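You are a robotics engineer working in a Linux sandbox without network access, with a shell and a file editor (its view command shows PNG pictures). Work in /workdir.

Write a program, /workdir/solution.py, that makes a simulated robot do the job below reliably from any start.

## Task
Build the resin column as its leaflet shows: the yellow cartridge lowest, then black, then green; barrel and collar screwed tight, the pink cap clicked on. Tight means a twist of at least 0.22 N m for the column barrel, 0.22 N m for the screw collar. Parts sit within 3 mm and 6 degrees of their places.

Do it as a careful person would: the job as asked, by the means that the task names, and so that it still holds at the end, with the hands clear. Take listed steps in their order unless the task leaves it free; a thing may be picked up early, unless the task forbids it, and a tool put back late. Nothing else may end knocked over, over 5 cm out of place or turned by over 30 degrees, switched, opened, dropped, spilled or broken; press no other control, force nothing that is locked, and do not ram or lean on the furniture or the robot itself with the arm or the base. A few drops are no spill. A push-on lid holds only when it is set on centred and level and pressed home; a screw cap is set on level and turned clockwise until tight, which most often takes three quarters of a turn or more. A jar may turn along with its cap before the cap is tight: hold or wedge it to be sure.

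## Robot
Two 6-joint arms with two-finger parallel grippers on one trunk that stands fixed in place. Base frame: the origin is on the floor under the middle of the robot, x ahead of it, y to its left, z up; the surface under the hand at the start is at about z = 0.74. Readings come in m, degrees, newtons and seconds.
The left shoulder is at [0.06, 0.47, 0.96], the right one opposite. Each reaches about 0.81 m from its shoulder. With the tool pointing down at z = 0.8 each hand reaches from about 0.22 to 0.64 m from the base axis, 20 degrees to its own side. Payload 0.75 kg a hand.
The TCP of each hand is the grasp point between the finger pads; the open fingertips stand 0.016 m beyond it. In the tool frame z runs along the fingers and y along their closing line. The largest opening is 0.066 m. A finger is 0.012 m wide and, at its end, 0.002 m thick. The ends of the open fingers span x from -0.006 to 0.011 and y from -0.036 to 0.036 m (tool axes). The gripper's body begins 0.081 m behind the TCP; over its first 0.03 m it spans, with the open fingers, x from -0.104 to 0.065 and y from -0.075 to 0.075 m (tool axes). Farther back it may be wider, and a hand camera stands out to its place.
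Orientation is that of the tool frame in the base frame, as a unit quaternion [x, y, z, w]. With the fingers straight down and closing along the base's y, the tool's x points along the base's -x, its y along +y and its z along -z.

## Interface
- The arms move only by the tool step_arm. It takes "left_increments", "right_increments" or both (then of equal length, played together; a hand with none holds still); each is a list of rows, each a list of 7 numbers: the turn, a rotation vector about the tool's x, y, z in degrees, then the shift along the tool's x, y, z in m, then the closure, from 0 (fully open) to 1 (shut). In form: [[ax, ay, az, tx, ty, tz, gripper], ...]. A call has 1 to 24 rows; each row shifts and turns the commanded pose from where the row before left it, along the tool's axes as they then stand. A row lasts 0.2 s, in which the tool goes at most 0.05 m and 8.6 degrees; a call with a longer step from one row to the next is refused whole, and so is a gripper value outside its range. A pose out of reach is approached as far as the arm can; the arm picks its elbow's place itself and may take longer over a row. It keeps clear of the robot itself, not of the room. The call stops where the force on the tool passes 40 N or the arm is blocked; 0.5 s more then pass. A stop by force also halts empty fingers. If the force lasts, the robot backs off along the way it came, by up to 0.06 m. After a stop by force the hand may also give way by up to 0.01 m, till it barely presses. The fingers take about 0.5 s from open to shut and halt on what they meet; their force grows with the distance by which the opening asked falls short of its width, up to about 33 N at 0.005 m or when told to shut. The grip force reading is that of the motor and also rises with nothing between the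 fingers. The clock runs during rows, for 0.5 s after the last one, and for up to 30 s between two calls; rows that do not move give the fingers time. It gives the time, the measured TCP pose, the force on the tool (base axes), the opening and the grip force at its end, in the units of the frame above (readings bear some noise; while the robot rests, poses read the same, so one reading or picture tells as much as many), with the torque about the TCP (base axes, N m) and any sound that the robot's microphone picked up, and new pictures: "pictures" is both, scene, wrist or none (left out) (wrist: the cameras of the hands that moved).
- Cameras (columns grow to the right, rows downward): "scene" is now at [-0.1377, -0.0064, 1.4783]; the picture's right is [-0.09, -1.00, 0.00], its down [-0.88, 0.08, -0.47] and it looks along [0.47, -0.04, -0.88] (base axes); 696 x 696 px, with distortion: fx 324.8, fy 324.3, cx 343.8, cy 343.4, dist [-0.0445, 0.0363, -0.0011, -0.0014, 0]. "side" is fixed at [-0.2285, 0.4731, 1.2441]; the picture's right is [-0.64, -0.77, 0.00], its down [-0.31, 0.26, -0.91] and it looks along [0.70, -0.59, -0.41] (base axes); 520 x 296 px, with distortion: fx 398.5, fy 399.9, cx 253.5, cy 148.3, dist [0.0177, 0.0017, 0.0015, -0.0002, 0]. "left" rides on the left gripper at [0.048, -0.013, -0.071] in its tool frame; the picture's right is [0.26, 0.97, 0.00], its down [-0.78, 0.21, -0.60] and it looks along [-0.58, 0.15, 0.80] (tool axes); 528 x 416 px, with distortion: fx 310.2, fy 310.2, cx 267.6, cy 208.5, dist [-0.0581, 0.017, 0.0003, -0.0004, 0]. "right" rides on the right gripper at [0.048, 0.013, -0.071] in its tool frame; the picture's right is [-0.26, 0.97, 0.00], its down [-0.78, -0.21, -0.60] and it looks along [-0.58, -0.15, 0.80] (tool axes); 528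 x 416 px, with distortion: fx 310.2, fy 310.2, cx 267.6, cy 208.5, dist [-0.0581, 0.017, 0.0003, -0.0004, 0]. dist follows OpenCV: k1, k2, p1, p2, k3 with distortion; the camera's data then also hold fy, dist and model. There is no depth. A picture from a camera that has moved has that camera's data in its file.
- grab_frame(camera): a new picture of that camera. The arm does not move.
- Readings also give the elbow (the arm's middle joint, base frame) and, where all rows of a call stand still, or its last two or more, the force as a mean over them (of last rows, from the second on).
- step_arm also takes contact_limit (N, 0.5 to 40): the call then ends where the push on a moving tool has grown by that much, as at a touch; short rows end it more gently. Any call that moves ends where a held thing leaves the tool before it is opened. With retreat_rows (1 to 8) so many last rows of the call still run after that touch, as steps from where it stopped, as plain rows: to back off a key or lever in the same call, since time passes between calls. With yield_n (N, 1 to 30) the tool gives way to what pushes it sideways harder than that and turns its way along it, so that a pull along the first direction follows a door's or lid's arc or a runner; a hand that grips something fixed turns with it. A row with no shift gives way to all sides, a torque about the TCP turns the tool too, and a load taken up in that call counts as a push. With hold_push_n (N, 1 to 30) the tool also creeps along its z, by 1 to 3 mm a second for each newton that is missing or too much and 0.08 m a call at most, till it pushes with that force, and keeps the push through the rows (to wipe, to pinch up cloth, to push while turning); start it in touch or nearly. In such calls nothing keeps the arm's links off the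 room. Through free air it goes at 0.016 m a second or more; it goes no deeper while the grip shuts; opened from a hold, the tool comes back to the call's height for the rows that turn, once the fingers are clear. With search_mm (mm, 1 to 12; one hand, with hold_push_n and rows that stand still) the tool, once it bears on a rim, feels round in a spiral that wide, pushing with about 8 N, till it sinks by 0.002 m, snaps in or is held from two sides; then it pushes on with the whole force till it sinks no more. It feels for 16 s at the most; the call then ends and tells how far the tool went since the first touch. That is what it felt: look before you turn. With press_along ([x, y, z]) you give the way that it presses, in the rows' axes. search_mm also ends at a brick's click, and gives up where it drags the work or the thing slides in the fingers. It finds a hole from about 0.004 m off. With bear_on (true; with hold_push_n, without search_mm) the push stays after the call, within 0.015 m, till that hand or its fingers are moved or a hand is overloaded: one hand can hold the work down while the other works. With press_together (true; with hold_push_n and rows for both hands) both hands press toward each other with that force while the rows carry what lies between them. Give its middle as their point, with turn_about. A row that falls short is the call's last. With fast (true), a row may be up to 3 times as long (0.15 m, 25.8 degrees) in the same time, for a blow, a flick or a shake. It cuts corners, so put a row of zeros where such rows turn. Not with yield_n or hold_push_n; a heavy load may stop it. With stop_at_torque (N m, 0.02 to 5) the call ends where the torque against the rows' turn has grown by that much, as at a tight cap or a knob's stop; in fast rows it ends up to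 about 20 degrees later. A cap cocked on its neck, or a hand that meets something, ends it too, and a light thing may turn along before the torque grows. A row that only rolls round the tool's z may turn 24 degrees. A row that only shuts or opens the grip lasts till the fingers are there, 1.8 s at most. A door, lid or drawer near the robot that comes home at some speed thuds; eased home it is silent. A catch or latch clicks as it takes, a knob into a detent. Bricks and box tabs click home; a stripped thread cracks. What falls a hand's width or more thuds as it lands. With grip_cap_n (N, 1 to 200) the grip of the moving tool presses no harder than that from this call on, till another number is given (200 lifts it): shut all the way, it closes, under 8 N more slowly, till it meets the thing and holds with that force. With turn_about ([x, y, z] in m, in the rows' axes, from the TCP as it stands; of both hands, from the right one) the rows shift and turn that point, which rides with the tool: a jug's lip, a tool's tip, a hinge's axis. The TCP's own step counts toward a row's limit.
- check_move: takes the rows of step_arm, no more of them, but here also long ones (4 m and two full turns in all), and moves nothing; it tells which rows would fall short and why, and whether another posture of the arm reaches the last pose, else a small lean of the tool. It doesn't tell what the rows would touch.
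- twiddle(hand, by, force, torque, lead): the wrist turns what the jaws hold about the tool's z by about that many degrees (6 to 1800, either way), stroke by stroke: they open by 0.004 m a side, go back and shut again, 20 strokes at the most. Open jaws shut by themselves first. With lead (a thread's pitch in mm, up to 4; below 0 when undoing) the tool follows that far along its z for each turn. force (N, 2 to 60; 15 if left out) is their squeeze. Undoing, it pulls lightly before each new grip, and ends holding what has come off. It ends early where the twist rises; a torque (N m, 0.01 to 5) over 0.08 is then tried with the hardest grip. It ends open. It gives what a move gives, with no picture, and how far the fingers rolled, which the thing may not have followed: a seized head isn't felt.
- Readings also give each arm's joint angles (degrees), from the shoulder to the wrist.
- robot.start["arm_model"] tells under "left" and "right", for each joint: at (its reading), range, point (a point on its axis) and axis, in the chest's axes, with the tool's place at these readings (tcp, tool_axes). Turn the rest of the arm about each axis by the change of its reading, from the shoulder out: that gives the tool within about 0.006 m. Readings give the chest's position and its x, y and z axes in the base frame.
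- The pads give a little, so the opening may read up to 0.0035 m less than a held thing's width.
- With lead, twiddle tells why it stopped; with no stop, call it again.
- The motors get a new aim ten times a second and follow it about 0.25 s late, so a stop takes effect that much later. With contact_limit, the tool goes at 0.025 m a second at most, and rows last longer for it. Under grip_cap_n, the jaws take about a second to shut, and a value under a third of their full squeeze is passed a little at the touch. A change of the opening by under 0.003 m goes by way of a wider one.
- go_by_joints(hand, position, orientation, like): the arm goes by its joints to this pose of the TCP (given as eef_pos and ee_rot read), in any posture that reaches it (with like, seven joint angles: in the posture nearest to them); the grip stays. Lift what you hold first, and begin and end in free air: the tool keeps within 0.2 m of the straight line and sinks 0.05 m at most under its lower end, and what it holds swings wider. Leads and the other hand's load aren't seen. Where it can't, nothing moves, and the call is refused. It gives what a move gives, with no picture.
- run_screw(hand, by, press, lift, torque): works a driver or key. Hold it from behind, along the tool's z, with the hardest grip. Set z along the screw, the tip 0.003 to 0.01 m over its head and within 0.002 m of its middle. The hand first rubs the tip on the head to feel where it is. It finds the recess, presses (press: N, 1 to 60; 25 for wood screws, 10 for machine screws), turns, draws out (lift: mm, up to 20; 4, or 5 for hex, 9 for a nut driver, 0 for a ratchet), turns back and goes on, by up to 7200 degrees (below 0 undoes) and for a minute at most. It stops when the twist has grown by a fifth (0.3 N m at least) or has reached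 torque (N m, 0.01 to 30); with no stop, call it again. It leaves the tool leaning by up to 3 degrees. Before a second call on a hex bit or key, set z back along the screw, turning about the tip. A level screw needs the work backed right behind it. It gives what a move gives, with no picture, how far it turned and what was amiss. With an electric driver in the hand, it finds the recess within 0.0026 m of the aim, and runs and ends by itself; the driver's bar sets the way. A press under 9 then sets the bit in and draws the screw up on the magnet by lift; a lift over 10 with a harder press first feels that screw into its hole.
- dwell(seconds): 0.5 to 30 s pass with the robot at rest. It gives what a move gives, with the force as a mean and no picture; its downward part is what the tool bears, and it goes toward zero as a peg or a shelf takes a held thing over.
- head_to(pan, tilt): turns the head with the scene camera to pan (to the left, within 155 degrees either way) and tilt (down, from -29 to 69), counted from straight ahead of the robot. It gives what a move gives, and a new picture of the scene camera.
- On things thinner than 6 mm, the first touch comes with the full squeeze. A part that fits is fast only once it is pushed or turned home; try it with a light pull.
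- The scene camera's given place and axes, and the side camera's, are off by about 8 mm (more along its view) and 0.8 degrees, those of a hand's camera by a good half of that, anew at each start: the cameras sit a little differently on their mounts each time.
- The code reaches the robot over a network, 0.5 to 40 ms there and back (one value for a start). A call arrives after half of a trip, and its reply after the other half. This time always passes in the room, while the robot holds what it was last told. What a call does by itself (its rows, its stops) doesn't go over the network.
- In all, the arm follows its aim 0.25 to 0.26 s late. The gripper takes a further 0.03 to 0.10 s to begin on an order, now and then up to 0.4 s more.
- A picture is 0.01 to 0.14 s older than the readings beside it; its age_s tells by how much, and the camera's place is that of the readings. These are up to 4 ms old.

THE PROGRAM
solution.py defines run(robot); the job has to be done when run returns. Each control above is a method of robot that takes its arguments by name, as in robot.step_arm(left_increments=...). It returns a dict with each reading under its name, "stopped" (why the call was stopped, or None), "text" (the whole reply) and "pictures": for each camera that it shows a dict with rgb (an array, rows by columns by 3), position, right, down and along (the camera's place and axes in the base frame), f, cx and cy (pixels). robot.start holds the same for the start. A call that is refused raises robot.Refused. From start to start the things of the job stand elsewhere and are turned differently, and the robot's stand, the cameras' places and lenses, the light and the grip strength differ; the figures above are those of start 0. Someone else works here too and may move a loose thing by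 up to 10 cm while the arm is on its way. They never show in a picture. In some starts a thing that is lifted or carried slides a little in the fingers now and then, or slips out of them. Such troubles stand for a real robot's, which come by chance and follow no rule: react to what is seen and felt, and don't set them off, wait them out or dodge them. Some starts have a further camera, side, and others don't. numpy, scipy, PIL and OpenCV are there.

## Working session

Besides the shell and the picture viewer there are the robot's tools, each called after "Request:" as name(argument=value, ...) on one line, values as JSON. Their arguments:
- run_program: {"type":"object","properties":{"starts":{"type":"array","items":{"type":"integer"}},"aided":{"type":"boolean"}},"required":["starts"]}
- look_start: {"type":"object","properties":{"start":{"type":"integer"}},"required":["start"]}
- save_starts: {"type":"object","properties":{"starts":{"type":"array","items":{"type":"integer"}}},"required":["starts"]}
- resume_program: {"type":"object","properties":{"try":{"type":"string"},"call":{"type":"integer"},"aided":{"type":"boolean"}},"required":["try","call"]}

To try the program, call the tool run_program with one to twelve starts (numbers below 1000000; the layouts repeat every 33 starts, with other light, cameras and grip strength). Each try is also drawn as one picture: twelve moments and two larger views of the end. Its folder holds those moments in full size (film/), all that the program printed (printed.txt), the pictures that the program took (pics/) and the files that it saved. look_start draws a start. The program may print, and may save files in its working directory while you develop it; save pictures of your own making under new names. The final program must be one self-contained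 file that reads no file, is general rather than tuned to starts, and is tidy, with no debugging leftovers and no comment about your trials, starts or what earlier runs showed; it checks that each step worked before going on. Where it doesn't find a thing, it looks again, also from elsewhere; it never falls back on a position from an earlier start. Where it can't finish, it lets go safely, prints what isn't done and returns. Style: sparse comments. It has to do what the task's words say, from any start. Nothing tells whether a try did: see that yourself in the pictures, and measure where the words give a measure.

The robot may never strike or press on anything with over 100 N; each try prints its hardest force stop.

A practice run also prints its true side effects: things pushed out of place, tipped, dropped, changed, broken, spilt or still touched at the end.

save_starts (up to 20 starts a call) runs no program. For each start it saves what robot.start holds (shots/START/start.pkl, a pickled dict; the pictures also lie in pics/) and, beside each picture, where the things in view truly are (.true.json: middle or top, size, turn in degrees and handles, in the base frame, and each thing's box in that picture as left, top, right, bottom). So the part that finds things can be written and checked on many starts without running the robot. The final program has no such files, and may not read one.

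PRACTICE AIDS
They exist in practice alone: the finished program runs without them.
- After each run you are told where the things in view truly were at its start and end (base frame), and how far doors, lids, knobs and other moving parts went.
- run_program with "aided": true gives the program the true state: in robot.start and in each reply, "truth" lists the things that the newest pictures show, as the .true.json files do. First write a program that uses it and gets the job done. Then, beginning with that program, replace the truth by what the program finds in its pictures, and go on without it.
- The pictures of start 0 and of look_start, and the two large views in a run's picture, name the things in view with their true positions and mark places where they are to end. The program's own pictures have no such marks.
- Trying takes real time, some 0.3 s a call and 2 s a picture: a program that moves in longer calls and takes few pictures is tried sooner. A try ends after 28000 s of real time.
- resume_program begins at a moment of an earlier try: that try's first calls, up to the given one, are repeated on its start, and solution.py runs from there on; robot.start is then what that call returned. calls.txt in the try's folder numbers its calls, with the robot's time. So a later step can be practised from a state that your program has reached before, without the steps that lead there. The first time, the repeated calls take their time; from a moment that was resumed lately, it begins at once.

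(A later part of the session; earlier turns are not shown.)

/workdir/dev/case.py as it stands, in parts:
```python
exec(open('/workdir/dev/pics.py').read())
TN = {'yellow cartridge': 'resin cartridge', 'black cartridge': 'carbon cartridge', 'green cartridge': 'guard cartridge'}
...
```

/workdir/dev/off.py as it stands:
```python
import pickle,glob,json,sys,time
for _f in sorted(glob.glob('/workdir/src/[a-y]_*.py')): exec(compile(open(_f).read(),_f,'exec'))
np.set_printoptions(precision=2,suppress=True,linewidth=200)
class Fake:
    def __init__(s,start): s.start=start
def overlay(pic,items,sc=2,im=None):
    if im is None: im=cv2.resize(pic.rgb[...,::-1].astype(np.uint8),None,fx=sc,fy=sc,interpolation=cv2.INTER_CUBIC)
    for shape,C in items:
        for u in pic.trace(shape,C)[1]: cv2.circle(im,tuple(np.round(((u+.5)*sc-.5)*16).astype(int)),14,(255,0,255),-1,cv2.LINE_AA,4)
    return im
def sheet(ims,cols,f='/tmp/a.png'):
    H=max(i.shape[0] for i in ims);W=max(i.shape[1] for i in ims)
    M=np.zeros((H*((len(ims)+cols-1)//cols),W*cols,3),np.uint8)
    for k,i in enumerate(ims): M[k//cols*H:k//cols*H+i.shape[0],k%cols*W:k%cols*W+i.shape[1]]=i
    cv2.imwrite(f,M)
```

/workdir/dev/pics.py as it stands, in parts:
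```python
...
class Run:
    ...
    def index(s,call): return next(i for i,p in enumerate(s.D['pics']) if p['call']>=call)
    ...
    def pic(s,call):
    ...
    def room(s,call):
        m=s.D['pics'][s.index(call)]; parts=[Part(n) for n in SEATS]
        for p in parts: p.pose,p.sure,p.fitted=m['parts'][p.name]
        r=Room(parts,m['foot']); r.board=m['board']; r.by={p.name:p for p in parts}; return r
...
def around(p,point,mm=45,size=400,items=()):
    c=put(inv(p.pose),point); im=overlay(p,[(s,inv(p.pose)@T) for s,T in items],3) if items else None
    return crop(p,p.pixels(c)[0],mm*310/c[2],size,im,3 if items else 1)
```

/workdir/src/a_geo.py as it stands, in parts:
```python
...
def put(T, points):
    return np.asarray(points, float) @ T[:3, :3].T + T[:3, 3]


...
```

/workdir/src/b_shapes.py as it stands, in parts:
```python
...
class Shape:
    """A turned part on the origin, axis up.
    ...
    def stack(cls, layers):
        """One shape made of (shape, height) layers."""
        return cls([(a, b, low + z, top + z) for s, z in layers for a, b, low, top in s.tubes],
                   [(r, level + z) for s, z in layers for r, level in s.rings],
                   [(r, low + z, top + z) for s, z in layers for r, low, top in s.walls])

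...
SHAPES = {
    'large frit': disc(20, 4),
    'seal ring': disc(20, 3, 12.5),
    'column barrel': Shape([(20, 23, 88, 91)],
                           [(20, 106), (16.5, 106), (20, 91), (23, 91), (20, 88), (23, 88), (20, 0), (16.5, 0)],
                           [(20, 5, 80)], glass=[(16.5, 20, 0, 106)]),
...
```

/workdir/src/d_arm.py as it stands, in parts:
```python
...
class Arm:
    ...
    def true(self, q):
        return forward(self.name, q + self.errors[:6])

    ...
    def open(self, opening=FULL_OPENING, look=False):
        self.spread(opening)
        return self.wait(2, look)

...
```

```bash
cd /workdir; cp -r runs/024_start4 runs/024_start35 data/; grep -v -E "settle|shut|gauge" runs/024_start35/log.txt | sed -n 17,175p | cut -c1-190
```

```text
[40 143] LOCATE black cartridge
[44 172] closely black cartridge [276.  66. 754.] 0.32 [277.5  65.8 754.6] tilt 0.5 T[274, 62, 755] t0 z[740, 770] y121.0 @44
[44 172] place black cartridge [277.6  65.9 754.6] tilt 0.0 T[274, 62, 755] t0 z[740, 770] y121.0 @44
[44 172] PLAN large frit  left cost 29 tilt 10 az -30 turn -36 sweep 0 none
[45 182] seen large frit 0.70 [370.3 289.7 758.5] tilt 0.1 [ 0.21  0.99 -1.91] T[370, 285, 760] t0 z[758, 763] y-90.0 @45
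[46 184] seen large frit 0.72 [370.3 289.5 758.8] tilt 0.1 [-0.02 -0.19  0.29] T[370, 285, 760] t0 z[758, 763] y-90.0 @46
[54 200] align [-0.19  0.36  0.52] 0.72
[62 209] hover 58.8 [ 0.15 -0.24 58.92  0.15  0.68]
[62 209] let go large frit
[65 215] column [ 0.23  0.19 -0.04 -0.   -0.01  0.36] [472.23 175.78 747.39] T[470, 170, 777] t0 z[748, 806] y-90.0 @65
[65 215] dropped in large frit True 0.88 0.01
[65 215] inspect large frit [ 0.  0. 46.] tilt 0.0  T[469, 170, 796] t0 z[794, 798] y-93.0 @65
[65 215] place large frit [472.2 175.8 795.4] tilt 0.0 T[469, 170, 796] t0 z[794, 798] y-93.0 @65
[65 215] PLAN seal ring  left cost 20 tilt 10 az -45 turn -36 sweep 0 none
[66 218] seen seal ring 0.68 [374.8  59.2 757.3] tilt 0.0 [ 1.83 -0.47 -0.59] T[370, 55, 760] t0 z[758, 761] y-90.0 @66
[67 220] seen seal ring 0.70 [374.8  59.1 757.6] tilt 0.2 [ 0.   -0.06  0.25] T[370, 55, 760] t0 z[758, 761] y-90.0 @67
[82 244] align [-0.13  0.36  0.48] 0.74
[94 258] hover 58.8 [ 1.26 -0.72 61.46  0.04  0.27]
[94 258] let go seal ring
[97 264] column [ 0.28 -0.19 -0.14 -0.   -0.    0.41] [472.23 175.78 747.39] T[470, 170, 777] t0 z[748, 806] y-90.0 @97
[97 264] dropped in seal ring True 0.88 0.0
[97 264] inspect seal ring [ 0.  0. 50.] tilt 0.0  T[470, 170, 800] t0 z[798, 801] y-80.0 @97
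[97 264] place seal ring [472.2 175.8 798.9] tilt 0.0 T[470, 170, 800] t0 z[798, 801] y-80.0 @97
[97 264] PLAN column barrel  left cost 47 tilt 10 az -15 turn 24 sweep 110 none
[98 268] seen column barrel 0.52 [544.6 347.9 800.1] tilt 0.2 [ 0.18  0.53 -0.25] T[545, 341, 801] t0 z[748, 854] y127.0 @98
[99 269] seen column barrel 0.53 [544.6 347.8 800.3] tilt 0.2 [ 0.01 -0.22  0.15] T[545, 341, 801] t0 z[748, 854] y127.0 @99
[104 281] align [ 0.13  0.22 -0.1 ] 0.76
[109 286] hover 59 [-0.37  0.22 58.78  0.26  0.2 ]
[109 286] firm -35.52 0
[111 292] stroke 110 [-0.61 -0.29 55.75  0.01 -0.04] F[-2.0, 1.2, -4.6] M[-0.02, -0.11, 0.06] roll -0.04 open 38.8 next 11.25
[115 306] stroke 220 [-1.44 -0.55 55.65  0.05 -0.11] F[-2.3, 0.3, 0.9] M[0.01, -0.19, 0.03] roll 0.00 open 39.0 next 11.25
[119 320] stroke 330 [-0.95 -0.67 54.75 -0.    0.1 ] F[0.1, 0.2, 1.9] M[0.15, 0.1, 0.02] roll -0.03 open 39.0 next 11.25
[123 334] stroke 440 [-1.9  -0.54 54.23  0.06  0.02] F[1.2, -1.7, 0.0] M[0.15, 0.08, -0.03] roll 0.02 open 39.3 next 11.25
[127 348] stroke 550 [-1.47  0.25 53.62  0.05 -0.21] F[-2.4, 1.1, -0.4] M[-0.01, -0.18, 0.04] roll -0.01 open 39.2 next 11.25
[131 361] stroke 660 [-2.01 -0.41 52.91  0.12 -0.07] F[-1.7, 1.0, 0.7] M[0.05, -0.03, -0.03] roll 0.04 open 39.3 next 11.25
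[135 375] stroke 770 [-3.45  2.14 49.54  0.71 -0.49] F[-0.8, 0.7, -0.8] M[0.21, 0.09, 0.14] roll -0.15 open 39.7 next 33
[138 382]   strain [ 0.32 -0.16 53.09 -0.11  0.04] gave 0.14 F[1.7, -1.9, 9.2] M[0.17, 0.18, 0.26] roll -0.26 open 38.5
[139 383]   strain [ 0.51 -0.03 53.09 -0.15 -0.07] gave 0.47 F[1.4, -0.8, 8.8] M[0.09, 0.13, 0.35] roll -0.35 open 38.5
[140 384]   strain [ 0.52 -0.01 53.09 -0.15 -0.07] gave 0.47 F[2.3, -1.0, 9.5] M[0.12, 0.17, 0.36] roll -0.36 open 38.5
[141 385]   strain [ 0.53 -0.11 53.39 -0.15 -0.07] gave 0.00 F[0.7, 0.1, 2.8] M[0.27, -0.07, 0.04] roll -0.04 open 38.5
[141 385] result True False
[141 385] let go column barrel
[144 391] column [0.18 0.94 0.07 0.02 0.   0.15] [472.23 175.78 747.39] T[470, 171, 777] t0 z[748, 806] y-91.0 @144
[144 391] inspect column barrel [-0.2 -0.2 52.8] tilt 0.1 53:0.53 56:0.35 59:0.30 T[470, 171, 854] t0 z[801, 907] y159.0 @144
[144 391] place column barrel [472.2 175.8 853.4] tilt 0.0 T[470, 171, 854] t0 z[801, 907] y159.0 @144
[144 391] PLAN yellow cartridge  left cost 4 tilt 10 az -45 turn -36 sweep 0 none
[145 394] seen yellow cartridge 0.65 [349.3 130.5 762.3] tilt 0.2 [ 1.38  1.28 -0.49] T[346, 126, 763] t0 z[748, 778] y-118.0 @145
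[146 395] seen yellow cartridge 0.67 [349.1 130.5 762.9] tilt 0.3 [-0.16 -0.02  0.63] T[346, 126, 763] t0 z[748, 778] y-118.0 @146
[152 408] align [0.73 0.39 0.18] 0.51
[154 410] hover 160.5 [ -0.37  -0.05 160.37   0.05  -0.03]
[155 412] entered 159 [ -0.42   0.33 154.21   0.15  -0.09]
[158 418] sunk 143.12 [  0.59  -0.38 143.35  -0.18   0.02] F[4.0, -3.1, 1.4] M[0.12, 0.15, 0.02] roll -0.02 open 30.5
[158 418] let go yellow cartridge
[159 420]    REPLY heard: thud
[161 424] column [ 0.33  0.84 -0.1   0.02 -0.02 -0.09] [472.23 175.78 747.39] T[470, 171, 777] t0 z[748, 806] y-91.0 @161
[161 424] dropped in yellow cartridge False 0.27 0.01
[161 424] inspect yellow cartridge none 153:0.03 155:0.02 158:0.02 162:0.01 T[470, 171, 816] t0 z[801, 831] y-110.0 @161
[161 424] OVERRULED
[161 424] place yellow cartridge [472.2 175.8 815.4] tilt 0.0 T[470, 171, 816] t0 z[801, 831] y-110.0 @161
[161 424] PLAN black cartridge  left cost 3 tilt 10 az -60 turn -36 sweep 0 none
[162 427] seen black cartridge 0.42 [277.8  65.5 753.6] tilt 0.1 [ 0.26 -0.46 -0.96] T[274, 62, 755] t0 z[740, 770] y121.0 @162
[163 430] seen black cartridge 0.40 [277.7  65.5 754. ] tilt 0.1 [-0.11  0.04  0.37] T[274, 62, 755] t0 z[740, 770] y121.0 @163
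[171 445] align [0.11 0.95 0.23] 0.55
[173 448] hover 160.5 [  0.23  -0.1  160.48  -0.06   0.1 ]
[174 449] entered 159 [ -0.12   0.16 154.76   0.25  -0.19]
[176 453] sunk 143.8 [  0.49  -0.51 144.6    0.07  -0.  ] F[2.6, -1.0, 0.4] M[0.11, 0.11, -0.02] roll 0.03 open 30.6
[176 453] let go black cartridge
[179 458] column [ 0.1   1.13 -0.29  0.04 -0.04 -0.19] [472.23 175.78 747.39] T[470, 171, 777] t0 z[748, 806] y-91.0 @179
[179 458] dropped in black cartridge False 0.18 0.0
[179 458] inspect black cartridge none 152:0.03 156:0.02 158:0.03 161:0.02 T[470, 171, 846] t0 z[831, 861] y146.0 @179
[179 458] OVERRULED
[179 458] place black cartridge [472.2 175.8 845.4] tilt 0.0 T[470, 171, 846] t0 z[831, 861] y146.0 @179
[179 458] PLAN green cartridge  left cost 8 tilt 10 az -60 turn -36 sweep 0 none
[180 461] seen green cartridge 0.60 [371.2 189.9 762.2] tilt 0.1 [ 0.72  1.51 -0.48] T[369, 185, 763] t0 z[748, 778] y-137.0 @180
[181 463] seen green cartridge 0.60 [371.1 189.9 762.6] tilt 0.2 [-0.06  0.01  0.36] T[369, 185, 763] t0 z[748, 778] y-137.0 @181
[188 477] align [0.16 0.84 0.2 ] 0.53
[191 481] hover 160.5 [ -0.71  -0.   160.27   0.19  -0.  ]
[192 482] entered 159 [ -0.5    0.31 154.32   0.06   0.03]
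[195 488] sunk 142.74 [ -0.76   0.28 143.25  -0.02  -0.19] F[-2.4, 1.6, -2.0] M[-0.02, -0.06, -0.02] roll 0.02 open 30.7
[195 488] let go green cartridge
[198 493] column [ 0.24  0.98 -0.33  0.01 -0.05 -0.19] [472.23 175.78 747.39] T[470, 171, 777] t0 z[748, 806] y-91.0 @198
[198 493] dropped in green cartridge False 0.21 0.04
[198 493] inspect green cartridge none 150:0.05 156:0.03 159:0.03 161:0.03 T[471, 171, 876] t0 z[861, 891] y-109.0 @198
[198 493] OVERRULED
[198 493] place green cartridge [472.2 175.8 875.4] tilt 0.0 T[471, 171, 876] t0 z[861, 891] y-109.0 @198
[198 493] PLAN small frit  left cost 32 tilt 10 az -105 turn -36 sweep 0 none
[199 498] seen small frit 0.74 [368.1 372.7 757.9] tilt 0.1 [-0.65 -1.   -1.85] T[370, 369, 761] t0 z[759, 763] y-90.0 @199
[200 500] seen small frit 0.75 [367.9 372.8 758.1] tilt 0.2 [-0.19  0.04  0.11] T[370, 369, 761] t0 z[759, 763] y-90.0 @200
[207 515] align [0.08 1.25 0.21] 0.54
[225 537] hover 159.8 [ -0.14  -0.53 160.18   0.08  -0.23]
[225 537] let go small frit
[228 542] column [ 1.67 -0.4  -0.26 -0.05 -0.08 -0.75] [472.23 175.78 747.39] T[470, 171, 777] t0 z[748, 806] y-91.0 @228
[228 542] dropped in small frit True 0.89 0.0
[228 542] inspect small frit [  0.   0. 143.] tilt 0.0  T[469, 171, 893] t0 z[891, 895] y-21.0 @228
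[228 542] place small frit [472.2 175.8 892.4] tilt 0.0 T[469, 171, 893] t0 z[891, 895] y-21.0 @228
[228 542] PLAN column head  left cost 4 tilt 10 az -30 turn -36 sweep 0 none
[229 546] seen column head 0.50 [538.4 275.3 768.7] tilt 0.1 [ 0.21  0.73 -0.16] T[537, 269, 769] t0 z[748, 791] y-116.0 @229
[230 547] seen column head 0.51 [538.1 275.4 769. ] tilt 0.2 [-0.22  0.13  0.31] T[537, 269, 769] t0 z[748, 791] y-116.0 @230
[237 561] align [0.27 0.69 0.18] 0.52
[239 564] hover 160.5 [ -1.2    0.9  160.44   0.75  -0.44]
[241 569] entered 159 [ -1.06   0.5  152.52   0.29  -0.16]
[242 571] sunk 149 [  0.13  -0.26 148.64   0.18  -0.04] F[2.7, -1.2, 0.4] M[-0.08, -0.04, -0.04] roll 0.03 open 11.6
[242 571] let go column head
[245 576] column [ 0.53  1.17  0.04  0.02 -0.04 -0.07] [472.23 175.78 747.39] T[470, 171, 778] t0 z[748, 807] y-91.0 @245
[245 576] inspect column head [  0.1  -0.5 149.7] tilt 0.4 150:0.60 150:0.45 156:0.34 157:0.23 161:0.13 T[470, 170, 919] t0 z[897, 940] y-121.0 @245
[245 576] place column head [472.2 175.8 916.9] tilt 0.0 T[470, 170, 919] t0 z[897, 940] y-121.0 @245
[245 576] PLAN screw collar  left cost 61 tilt 30 az -45 turn 24 sweep 110 none
[246 580] seen screw collar 0.65 [536.5  -2.6 759.7] tilt 0.3 [1.25 1.14 2.34] T[530, -7, 758] t0 z[748, 768] y152.0 @246
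[247 582] seen screw collar 0.39 [536.5  -2.7 759.6] tilt 0.4 [ 0.02 -0.17 -0.15] T[530, -7, 758] t0 z[748, 768] y152.0 @247
[253 596] align [-0.45  0.61  0.01] 0.4
[256 600] hover 168.5 [ -0.58  -0.48 168.53   0.26   0.54]
[257 601] entered 167 [ -0.58  -0.02 161.59  -0.68  -0.39]
[261 606] hover 163.5 [  0.08  -0.64 162.89  -0.13   0.33]
[262 608] entered 162 [ -0.43  -0.01 159.43   0.07   0.02]
[263 610] sunk 149 [  0.1   -0.09 158.93  -0.22  -0.21] F[-3.4, 2.7, 5.5] M[0.23, -0.01, 0.01] roll 0.09 open 49.9
[263 610] firm -35.52 0
[265 616] stroke 110 [  0.06   0.18 149.9   -0.21  -0.25] F[-2.4, 1.6, -0.9] M[0.03, -0.23, 0.05] roll 0.07 open 49.6 next 9.0
[269 629] stroke 220 [ -0.9    1.02 149.03  -0.08   0.01] F[-5.2, 1.4, 0.3] M[-0.11, -0.28, 0.16] roll -0.00 open 50.1 next 9.0
[273 643] stroke 330 [ -0.32   1.07 147.72  -0.08  -0.12] F[0.0, -0.5, 0.7] M[0.02, -0.06, 0.02] roll 0.01 open 50.0 next 9.0
[277 657] stroke 440 [  0.48   0.46 147.41  -0.35  -0.17] F[-0.2, -0.2, 0.0] M[-0.03, -0.34, 0.08] roll 0.10 open 49.8 next 9.0
[281 671] stroke 550 [  0.57   0.71 146.79  -0.28  -0.18] F[-2.0, 1.8, 0.5] M[0.11, -0.04, 0.05] roll -0.02 open 49.6 next 9.0
[285 684] stroke 660 [  0.23   0.8  146.49  -0.26  -0.08] F[-0.3, 0.7, 0.0] M[0.11, -0.11, 0.0] roll 0.06 open 49.8 next 9.0
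[289 698] stroke 770 [ -0.63   1.16 145.65   0.29  -0.34] F[-4.7, 0.8, 0.0] M[-0.08, -0.11, 0.15] roll -0.08 open 50.0 next 33
[292 705]   strain [  0.55   1.33 145.69  -0.11   0.04] gave 0.98 F[5.9, -5.3, 11.3] M[0.15, 0.22, 0.11] roll -0.11 open 49.6
[293 707]   strain [  0.6    1.39 145.69  -0.12   0.05] gave 1.70 F[6.6, -4.7, 11.9] M[0.24, 0.19, 0.14] roll -0.14 open 49.6
[294 708]   strain [  0.55   1.18 145.98  -0.23   0.08] gave 0.11 F[5.5, -3.7, 5.2] M[0.38, 0.11, -0.03] roll 0.03 open 49.6
[294 708] result False False
[294 708] stroke 770 [  0.55   1.18 145.98  -0.23   0.08] F[5.5, -3.7, 5.2] M[0.38, 0.11, -0.03] roll 0.03 open 49.6 next 9.0
[297 719] stroke 880 [ -5.81  -2.8  141.09   0.62  -0.55] F[-5.5, 0.0, -5.3] M[-0.03, -0.21, 0.22] roll -0.09 open 49.9 next 33
[300 725]   strain [ -2.29  -3.89 145.6   -0.04   0.25] gave 0.47 F[5.1, -3.9, 10.8] M[0.12, 0.22, 0.22] roll -0.22 open 49.3
[301 727]   strain [ -2.28  -3.88 145.7   -0.04   0.25] gave 0.25 F[1.1, -1.6, 7.6] M[0.11, 0.19, 0.37] roll -0.37 open 49.3
[302 728]   strain [ -2.27  -3.97 145.6   -0.04   0.26] gave 0.47 F[2.1, -2.7, 8.7] M[0.09, 0.17, 0.39] roll -0.39 open 49.3
[303 729]   strain [ -2.36  -3.96 145.8   -0.04   0.26] gave 0.11 F[2.4, -2.4, 2.7] M[0.15, 0.1, 0.01] roll -0.01 open 49.3
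[303 729] result True False
[303 729] let go screw collar
[306 734] column [ 0.    0.    0.08  0.02 -0.05 -0.  ] [466.65 174.72 747.39] T[464, 169, 777] t0 z[748, 807] y-98.0 @306
[306 734] inspect screw collar [ -0.1  -0.1 146.9] tilt 0.2 147:0.76 147:0.76 150:0.36 155:0.16 158:0.12 161:0.12 165:0.12 T[464, 169, 905] t0 z[895, 915] y127.0 @306
[306 734] place screw collar [466.7 174.7 903.4] tilt 0.0 T[464, 169, 905] t0 z[895, 915] y127.0 @306
[306 734] PLAN luer cap  left cost 12 tilt 15 az -45 turn -36 sweep 0 none
[307 738] seen luer cap 0.37 [465.8   2.8 755.3] tilt 0.1 [ 2.11  3.01 -0.08] T[460, -2, 756] t0 z[748, 764] y-56.0 @307
[308 740] seen luer cap 0.37 [466.6   2.5 755. ] tilt 0.1 [ 0.82 -0.34 -0.33] T[460, -2, 756] t0 z[748, 764] y-56.0 @308
[315 755] align [ 0.06 -0.12  0.49] 0.65
[318 758] hover 191.5 [ -0.07   0.6  191.08   0.35  -0.21]
[326 774] hover 191.5 [ -0.16   0.41 192.33   0.2   -0.  ]
[327 775] entered 190 [ -0.22   0.92 187.28   0.05  -0.02]
[328 777] sunk 184.3 [  0.64   0.1  187.3   -0.3    0.05] F[-0.7, 0.3, 1.9] M[0.05, -0.07, -0.01] roll 0.04 open 12.2
[330 780]   strain [  0.63  -0.05 187.41  -0.26   0.16] gave 0.11 F[2.7, -0.6, 3.6] M[-0.03, 0.06, -0.04] roll 0.02 open 12.0
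[331 781]   strain [  0.43  -0.05 186.81  -0.26   0.18] gave -0.11 F[3.2, -3.7, 11.5] M[0.06, 0.03, 0.02] roll -0.01 open 12.0
[332 782]   strain [  0.42   0.45 186.41  -0.26   0.18] gave -0.00 F[1.7, -0.6, 13.9] M[-0.07, -0.2, 0.02] roll -0.00 open 12.0
[333 783]   strain [ -0.49   1.29 185.59  -0.29   0.07] gave 0.02 F[1.8, -1.2, 18.4] M[-0.11, -0.11, -0.01] roll -0.00 open 12.0
[334 784]   strain [ -4.46   3.63 176.33   0.88  -0.83] gave 0.15 F[1.6, -2.6, 21.4] M[-0.02, -0.05, 0.01] roll -0.01 open 11.8
[335 785]   strain [ -4.56   3.43 176.83   0.88  -0.83] gave 0.00 F[-0.9, 1.0, 0.2] M[0.0, -0.07, 0.0] roll 0.01 open 11.7
[335 785] result None False
[335 785] let go luer cap
[336 786]    REPLY heard: thud
[338 790] column [ 0.59 -0.37  0.11  0.04 -0.02 -0.43] [466.65 174.72 747.39] T[464, 169, 778] t0 z[748, 807] y-98.0 @338
[338 790] inspect luer cap none 182:0.02 187:0.02 188:0.02 193:0.02 T[377, 167, 755] t90 z[747, 763] y-180.0 @338
[338 790] LOCATE luer cap
[343 812] closely luer cap [379. 171. 751.] 0.42 [379.2 171.9 753.6] tilt 88.0 T[377, 167, 755] t90 z[747, 763] y-180.0 @343
```

```bash
cd /workdir; awk -F'[][ ]' '$2>=306 && $2<=400' runs/024_start35/log.txt | cut -c1-190; grep -n -A14 "PLAN black" runs/024_start4/log.txt | head -50 | cut -c1-190; grep -E "stroke|strain|firm|result" runs/024_start4/log.txt | cut -c1-170
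```

```text
[306 734] column [ 0.    0.    0.08  0.02 -0.05 -0.  ] [466.65 174.72 747.39] T[464, 169, 777] t0 z[748, 807] y-98.0 @306
[306 734] inspect screw collar [ -0.1  -0.1 146.9] tilt 0.2 147:0.76 147:0.76 150:0.36 155:0.16 158:0.12 161:0.12 165:0.12 T[464, 169, 905] t0 z[895, 915] y127.0 @306
[306 734] place screw collar [466.7 174.7 903.4] tilt 0.0 T[464, 169, 905] t0 z[895, 915] y127.0 @306
[306 734] PLAN luer cap  left cost 12 tilt 15 az -45 turn -36 sweep 0 none
[307 738] seen luer cap 0.37 [465.8   2.8 755.3] tilt 0.1 [ 2.11  3.01 -0.08] T[460, -2, 756] t0 z[748, 764] y-56.0 @307
[308 740] seen luer cap 0.37 [466.6   2.5 755. ] tilt 0.1 [ 0.82 -0.34 -0.33] T[460, -2, 756] t0 z[748, 764] y-56.0 @308
[311 745] settle True [ 0.41 -1.16  0.42]
[312 747] shut 15 [-0.52  0.89 -0.2 ] open 12.2
[313 748] gauge [ 2.27  0.33 -0.48 -0.24  3.94  0.  ] 0.38/0.54 z 20.5 open 12.2 T[460, -2, 778] t0 z[770, 786] y-56.0 @313
[314 753] gauge [ 0.04  0.    0.03 -0.18 -0.04 -0.  ] 0.55/0.55 z 203.9 open 12.2 T[463, 170, 963] t4 z[954, 971] y-47.0 @314
[315 755] gauge [ 0.05 -0.01 -0.05 -0.09  0.06 -0.  ] 0.51/0.52 z 195.4 open 12.2 T[462, 170, 954] t4 z[946, 963] y-47.0 @315
[315 755] align [ 0.06 -0.12  0.49] 0.65
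[317 757] settle True [-0.26  0.59 -0.45]
[318 758] gauge [ 0.06  0.06 -0.08 -0.07  0.06 -0.  ] 0.51/0.52 z 191.1 open 12.2 T[462, 171, 950] t4 z[942, 959] y-47.0 @318
[318 758] hover 191.5 [ -0.07   0.6  191.08   0.35  -0.21]
[319 760] gauge [ 0.06 -0.01 -0.07 -0.08  0.01 -0.  ] 0.51/0.52 z 188.5 open 12.2 T[462, 170, 948] t4 z[939, 956] y-47.0 @319
[320 763] gauge [ 0.02 -0.07 -0.   -0.05 -0.02 -0.  ] 0.49/0.49 z 187.7 open 12.2 T[462, 171, 947] t4 z[938, 955] y-47.0 @320
[321 767] gauge [ 0.04  0.05 -0.05 -0.04  0.    0.  ] 0.53/0.53 z 187.9 open 12.2 T[462, 170, 947] t4 z[938, 956] y-47.0 @321
[322 769] gauge [-0.   -0.02 -0.02 -0.07  0.04 -0.  ] 0.51/0.51 z 192.7 open 12.2 T[462, 171, 952] t4 z[944, 961] y-47.0 @322
[325 773] settle True [-0.15  0.4   0.74]
[326 774] gauge [-0.01  0.   -0.   -0.03  0.01 -0.  ] 0.53/0.53 z 192.3 open 12.2 T[462, 171, 952] t4 z[943, 960] y-47.0 @326
[326 774] hover 191.5 [ -0.16   0.41 192.33   0.2   -0.  ]
[327 775] gauge [ 0.01 -0.04  0.03 -0.02 -0.03  0.  ] 0.51/0.51 z 187.3 open 12.2 T[462, 171, 947] t4 z[938, 955] y-47.0 @327
[327 775] entered 190 [ -0.22   0.92 187.28   0.05  -0.02]
[328 777] sunk 184.3 [  0.64   0.1  187.3   -0.3    0.05] F[-0.7, 0.3, 1.9] M[0.05, -0.07, -0.01] roll 0.04 open 12.2
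[329 778] shut 33 [ 0.01 -0.2   0.2 ] open 12.0
[330 780]   strain [  0.63  -0.05 187.41  -0.26   0.16] gave 0.11 F[2.7, -0.6, 3.6] M[-0.03, 0.06, -0.04] roll 0.02 open 12.0
[331 781]   strain [  0.43  -0.05 186.81  -0.26   0.18] gave -0.11 F[3.2, -3.7, 11.5] M[0.06, 0.03, 0.02] roll -0.01 open 12.0
[332 782]   strain [  0.42   0.45 186.41  -0.26   0.18] gave -0.00 F[1.7, -0.6, 13.9] M[-0.07, -0.2, 0.02] roll -0.00 open 12.0
[333 783]   strain [ -0.49   1.29 185.59  -0.29   0.07] gave 0.02 F[1.8, -1.2, 18.4] M[-0.11, -0.11, -0.01] roll -0.00 open 12.0
[334 784]   strain [ -4.46   3.63 176.33   0.88  -0.83] gave 0.15 F[1.6, -2.6, 21.4] M[-0.02, -0.05, 0.01] roll -0.01 open 11.8
[335 785]   strain [ -4.56   3.43 176.83   0.88  -0.83] gave 0.00 F[-0.9, 1.0, 0.2] M[0.0, -0.07, 0.0] roll 0.01 open 11.7
[335 785] result None False
[335 785] let go luer cap
[336 786]    REPLY heard: thud
[338 790] column [ 0.59 -0.37  0.11  0.04 -0.02 -0.43] [466.65 174.72 747.39] T[464, 169, 778] t0 z[748, 807] y-98.0 @338
[338 790] inspect luer cap none 182:0.02 187:0.02 188:0.02 193:0.02 T[377, 167, 755] t90 z[747, 763] y-180.0 @338
[338 790] LOCATE luer cap
[343 812] closely luer cap [379. 171. 751.] 0.42 [379.2 171.9 753.6] tilt 88.0 T[377, 167, 755] t90 z[747, 763] y-180.0 @343
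[343 812] place luer cap [379.2 171.9 754.1] tilt 88.0 T[377, 167, 755] t90 z[747, 763] y-180.0 @343
[343 812] PLAN luer cap  left cost 80 tilt 45 az 0 turn -6 sweep 0 none
[345 822] seen luer cap 0.41 [377.7 171.4 750. ] tilt 87.9 [-1.54 -0.42 -4.07] T[377, 167, 755] t90 z[747, 763] y-180.0 @345
[346 823] seen luer cap 0.38 [377.4 171.1 749.5] tilt 88.2 [-0.32 -0.35 -0.49] T[377, 167, 755] t90 z[747, 763] y-180.0 @346
[357 837] settle False [7.01 3.53 4.15]
[358 839] shut 15 [-2.91 -3.55  0.01] open 12.5
[359 841] gauge [-2.78  0.12  2.13  0.01  0.55  0.  ] 0.31/0.57 z 28.0 open 12.0 T[381, 164, 779] t93 z[772, 786] y180.0 @359
[361 849] gauge [ 0.29  0.02 -0.02  0.   -0.31  0.  ] 0.47/0.50 z 205.9 open 12.0 T[464, 168, 963] t4 z[954, 971] y85.0 @361
[361 849] SETBACK the column is not where it was
[361 849] PUT AWAY luer cap
[364 858] let go luer cap
[366 862] LOCATE luer cap
[371 886] closely luer cap [443. -52. 754.] 0.40 [442.8 -51.9 756.7] tilt 4.3 T[436, -56, 756] t0 z[748, 764] y85.0 @371
[371 886] place luer cap [442.8 -51.9 756.7] tilt 4.3 T[436, -56, 756] t0 z[748, 764] y85.0 @371
[371 886] PLAN luer cap  left cost 20 tilt 20 az 120 turn -36 sweep 0 none
[372 893] seen luer cap 0.45 [441.7 -51.  755.5] tilt 4.4 [-1.14  0.55 -1.19] T[436, -56, 756] t0 z[748, 764] y85.0 @372
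[373 895] seen luer cap 0.41 [441.2 -50.5 756.7] tilt 4.8 [-0.47  0.43  1.23] T[436, -56, 756] t0 z[748, 764] y85.0 @373
[374 897] settle True [-0.57  0.45  0.7 ]
[375 899] shut 15 [0.4  0.11 0.1 ] open 12.4
[376 901] gauge [ 1.79  0.09 -1.35 -0.24  8.05  0.  ] 0.41/0.53 z 22.2 open 12.4 T[435, -56, 778] t0 z[770, 787] y85.0 @376
[377 906] gauge [-0.1  -0.23 -0.03 -0.07  0.05  0.  ] 0.50/0.51 z 204.9 open 12.4 T[464, 169, 962] t4 z[954, 971] y101.0 @377
[377 906] SETBACK the column is not where it was
[377 906] PUT AWAY luer cap
[380 915] let go luer cap
[382 918] LOCATE luer cap
[387 940] closely luer cap [444. -49. 755.] 0.44 [444.3 -48.4 756.3] tilt 4.2 T[437, -53, 756] t0 z[748, 764] y81.0 @387
[387 940] place luer cap [444.3 -48.4 756.3] tilt 4.2 T[437, -53, 756] t0 z[748, 764] y81.0 @387
[387 940] PLAN luer cap  left cost 20 tilt 20 az 105 turn -36 sweep 0 none
[388 946] seen luer cap 0.45 [444.1 -49.1 755.2] tilt 4.1 [-0.14 -0.92 -1.07] T[437, -53, 756] t0 z[748, 764] y81.0 @388
[389 948] seen luer cap 0.46 [443.9 -48.5 755.8] tilt 4.5 [-0.27  0.27  0.63] T[437, -53, 756] t0 z[748, 764] y81.0 @389
[393 954] settle True [-0.35  0.77 -0.39]
[394 955] shut 15 [ 0.8  -0.19  0.4 ] open 12.3
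[395 957] gauge [-0.5   0.18 -0.5  -0.05  0.05  0.  ] 0.50/0.53 z 19.3 open 12.1 T[436, -51, 775] t1 z[767, 784] y80.0 @395
[396 962] gauge [ 0.05 -0.02  0.02  0.04  0.24 -0.  ] 0.49/0.51 z 205.0 open 12.1 T[464, 170, 962] t4 z[954, 971] y103.0 @396
[396 962] SETBACK the column is not where it was
[396 962] PUT AWAY luer cap
[399 971] let go luer cap
136:[216 555] PLAN black cartridge  left cost 64 tilt 45 az 0 turn -70 sweep 0 none
137-[219 568] seen black cartridge 0.31 [271.   54.6 753.8] tilt 90.2 [-2.55  0.22 -2.31] T[272, 54, 756] t90 z[734, 778] y91.0 @219
138-[220 569] seen black cartridge 0.31 [270.5  54.6 754.3] tilt 89.9 [-0.49 -0.    0.39] T[272, 54, 756] t90 z[734, 778] y91.0 @220
139-[231 580] settle False [-9.58  1.65 78.71]
140-[232 583] shut 15 [-0.08 -0.63 -0.69] open 0.6
141-[232 583] SETBACK the black cartridge is not in the fingers
142-[232 583] let go black cartridge
143-[234 586] LOCATE black cartridge
144-[240 614] closely black cartridge [272.  55. 756.] 0.37 [272.3  54.5 753.5] tilt 91.5 T[272, 54, 756] t90 z[734, 778] y91.0 @240
145-[240 614] place black cartridge [272.3  54.5 755.5] tilt 91.5 T[272, 54, 756] t90 z[734, 778] y91.0 @240
146:[240 614] PLAN black cartridge  left cost 63 tilt 45 az 0 turn -70 sweep 0 none
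147-[242 628] seen black cartridge 0.28 [271.1  54.6 753. ] tilt 89.9 [-1.21  0.09 -2.94] T[272, 54, 756] t90 z[734, 778] y91.0 @242
148-[243 632] seen black cartridge 0.32 [270.6  54.7 753.7] tilt 89.8 [-0.53  0.11  0.68] T[272, 54, 756] t90 z[734, 778] y91.0 @243
149-[254 644] settle False [-12.9   -0.95  78.95]
150-[255 647] shut 15 [0.08 0.2  0.1 ] open 0.7
151-[255 647] SETBACK the black cartridge is not in the fingers
152-[255 647] let go black cartridge
153-[257 651] LOCATE black cartridge
154-[263 679] closely black cartridge [273.  54. 753.] 0.35 [272.4  54.4 753.3] tilt 91.9 T[272, 54, 756] t90 z[734, 778] y91.0 @263
155-[263 679] place black cartridge [272.4  54.4 755.6] tilt 91.9 T[272, 54, 756] t90 z[734, 778] y91.0 @263
156:[263 679] PLAN black cartridge  left cost 64 tilt 45 az 0 turn -70 sweep 0 none
157-[265 694] seen black cartridge 0.30 [270.9  54.8 753.1] tilt 89.9 [-1.48  0.36 -3.01] T[272, 54, 756] t90 z[734, 778] y91.0 @265
158-[266 696] seen black cartridge 0.30 [270.7  54.8 753.5] tilt 89.7 [-0.24 -0.07  0.34] T[272, 54, 756] t90 z[734, 778] y91.0 @266
159-[277 708] settle False [-13.18  -1.58  81.17]
160-[278 711] shut 15 [ 0.4   1.   -0.59] open 0.0
161-[278 711] SETBACK the black cartridge is not in the fingers
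162-[278 711] let go black cartridge
163-[280 714] LOCATE black cartridge
164-[286 743] closely black cartridge [273.  54. 753.] 0.38 [272.6  54.6 753.5] tilt 91.7 T[272, 54, 756] t90 z[734, 778] y91.0 @286
165-[286 743] place black cartridge [272.6  54.6 755.6] tilt 91.7 T[272, 54, 756] t90 z[734, 778] y91.0 @286
166:[286 743] PLAN black cartridge  left cost 64 tilt 45 az 0 turn -70 sweep 0 none
167-[288 758] seen black cartridge 0.24 [270.9  54.5 752.7] tilt 90.1 [-1.63 -0.18 -3.24] T[272, 54, 756] t90 z[734, 778] y91.0 @288
168-[289 761] seen black cartridge 0.29 [271.   54.7 752.7] tilt 89.9 [ 0.07  0.21 -0.05] T[272, 54, 756] t90 z[734, 778] y91.0 @289
169-[300 772] settle False [-13.66  -3.12  81.41]
170-[301 776] shut 15 [ 0.28  1.42 -0.49] open 0.0
171-[301 776] SETBACK the black cartridge is not in the fingers
172-[301 776] let go black cartridge
173-[303 779] LOCATE black cartridge
174-[309 808] closely black cartridge [273.  55. 756.] 0.37 [272.4  54.5 753.1] tilt 91.6 T[272, 54, 756] t90 z[734, 778] y91.0 @309
175-[309 808] place black cartridge [272.4  54.5 755.5] tilt 91.6 T[272, 54, 756] t90 z[734, 778] y91.0 @309
176:[309 808] PLAN black cartridge  left cost 63 tilt 45 az 0 turn -70 sweep 0 none
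177-[311 824] seen black cartridge 0.27 [271.1  54.5 753. ] tilt 90.1 [-1.2  -0.1  -2.99] T[272, 54, 756] t90 z[734, 778] y91.0 @311
178-[312 827] seen black cartridge 0.30 [270.7  54.7 753.5] tilt 89.8 [-0.41  0.19  0.44] T[272, 54, 756] t90 z[734, 778] y91.0 @312
179-[323 839] settle False [-13.61  -6.61  82.77]
180-[324 842] shut 15 [ 0.26  0.92 -0.48] open 0.1
181-[324 842] SETBACK the black cartridge is not in the fingers
182-[324 842] let go black cartridge
183-[326 845] LOCATE black cartridge
184-[332 874] closely black cartridge [273.  54. 753.] 0.36 [272.7  54.4 753.1] tilt 92.5 T[272, 54, 756] t90 z[734, 778] y91.0 @332
185-[332 874] place black cartridge [272.7  54.4 755.8] tilt 92.5 T[272, 54, 756] t90 z[734, 778] y91.0 @332
[145 376] firm -50.49 25
[147 381] stroke 80 [ 0.71 -0.09 56.55 -0.28 -0.02] F[8.1, -8.6, 5.0] M[0.21, 0.05, -0.06] roll 0.03 open 39.6 next 11.25
[150 392] stroke 160 [-0.11  0.87 55.15 -0.09 -0.47] F[-4.7, 4.3, 0.1] M[0.01, -0.03, 0.01] roll 0.01 open 38.9 next 11.25
[153 403] stroke 240 [ 0.95  1.25 55.29 -0.36 -0.27] F[6.5, -6.0, 1.2] M[0.21, 0.11, -0.1] roll 0.04 open 39.4 next 11.25
[156 414] stroke 320 [-0.01  0.8  54.03 -0.25 -0.3 ] F[2.0, -3.1, 0.5] M[0.15, 0.12, -0.06] roll 0.00 open 39.0 next 11.25
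[164 430] stroke 400 [ 0.64  0.77 54.4  -0.2  -0.29] F[3.3, -3.5, 0.6] M[0.09, 0.1, -0.12] roll 0.07 open 39.4 next 11.25
[171 446] stroke 480 [-0.95  1.54 51.95 -0.27 -0.42] F[3.7, -3.1, -1.0] M[0.22, 0.1, -0.08] roll 0.03 open 38.9 next 11.25
[176 460] stroke 560 [-0.46  0.82 53.75 -0.3  -0.31] F[-6.8, 7.2, -0.7] M[0.03, -0.16, 0.04] roll 0.04 open 39.6 next 11.25
[179 471] stroke 640 [-1.28  0.87 50.78 -0.17 -0.5 ] F[-3.0, 2.7, -4.4] M[-0.04, -0.02, -0.02] roll 0.03 open 39.3 next 11.25
[184 484] stroke 720 [-1.29 -0.75 51.85 -0.19 -0.28] F[-0.5, -1.2, -0.8] M[0.07, -0.02, 0.03] roll -0.02 open 39.5 next 11.25
[187 495] stroke 800 [-2.71  1.87 50.62  0.48 -0.61] F[-3.8, 3.9, 0.2] M[0.03, 0.11, 0.03] roll -0.08 open 39.2 next 33
[191 501]   strain [-0.55  0.03 52.7   0.01 -0.18] gave 0.27 F[-4.1, 4.2, 5.8] M[-0.22, 0.02, 0.1] roll -0.16 open 39.0
[192 503]   strain [-0.45  0.2  52.62 -0.04 -0.22] gave 0.35 F[-3.0, 3.6, 7.7] M[-0.3, 0.09, 0.3] roll -0.39 open 39.0
[193 504]   strain [-0.05  0.02 52.5  -0.33 -0.16] gave 0.40 F[5.3, -6.8, 13.3] M[0.08, 0.23, 0.32] roll -0.34 open 39.0
[194 505]   strain [-0.37  0.34 52.68 -0.37 -0.27] gave 0.02 F[-2.6, 3.0, 0.2] M[0.02, -0.1, 0.01] roll 0.03 open 39.0
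[194 505] result True False
```

```bash
cd /workdir; cat > /tmp/t.py <<'E'
exec(open('/workdir/dev/pics.py').read())
R=Run('024_start35'); ims=[]
for c in (313,314,318,320,361,377,395,396):
    p=R.pic(c); r=R.room(c); part=r.by['luer cap']; g=R.D['pics'][R.index(c)]['grasp']
    T=p.arm.true(p.q)@g
    col=Shape.stack([(SHAPES['column head'],149),(SHAPES['screw collar'],146)])
    ims.append(around(p,put(T,[0,0,0]),28,480,[(part.shape,T),(col,r.foot)]))
sheet(ims,4)
E
python /tmp/t.py
```

```text
(no output)
```

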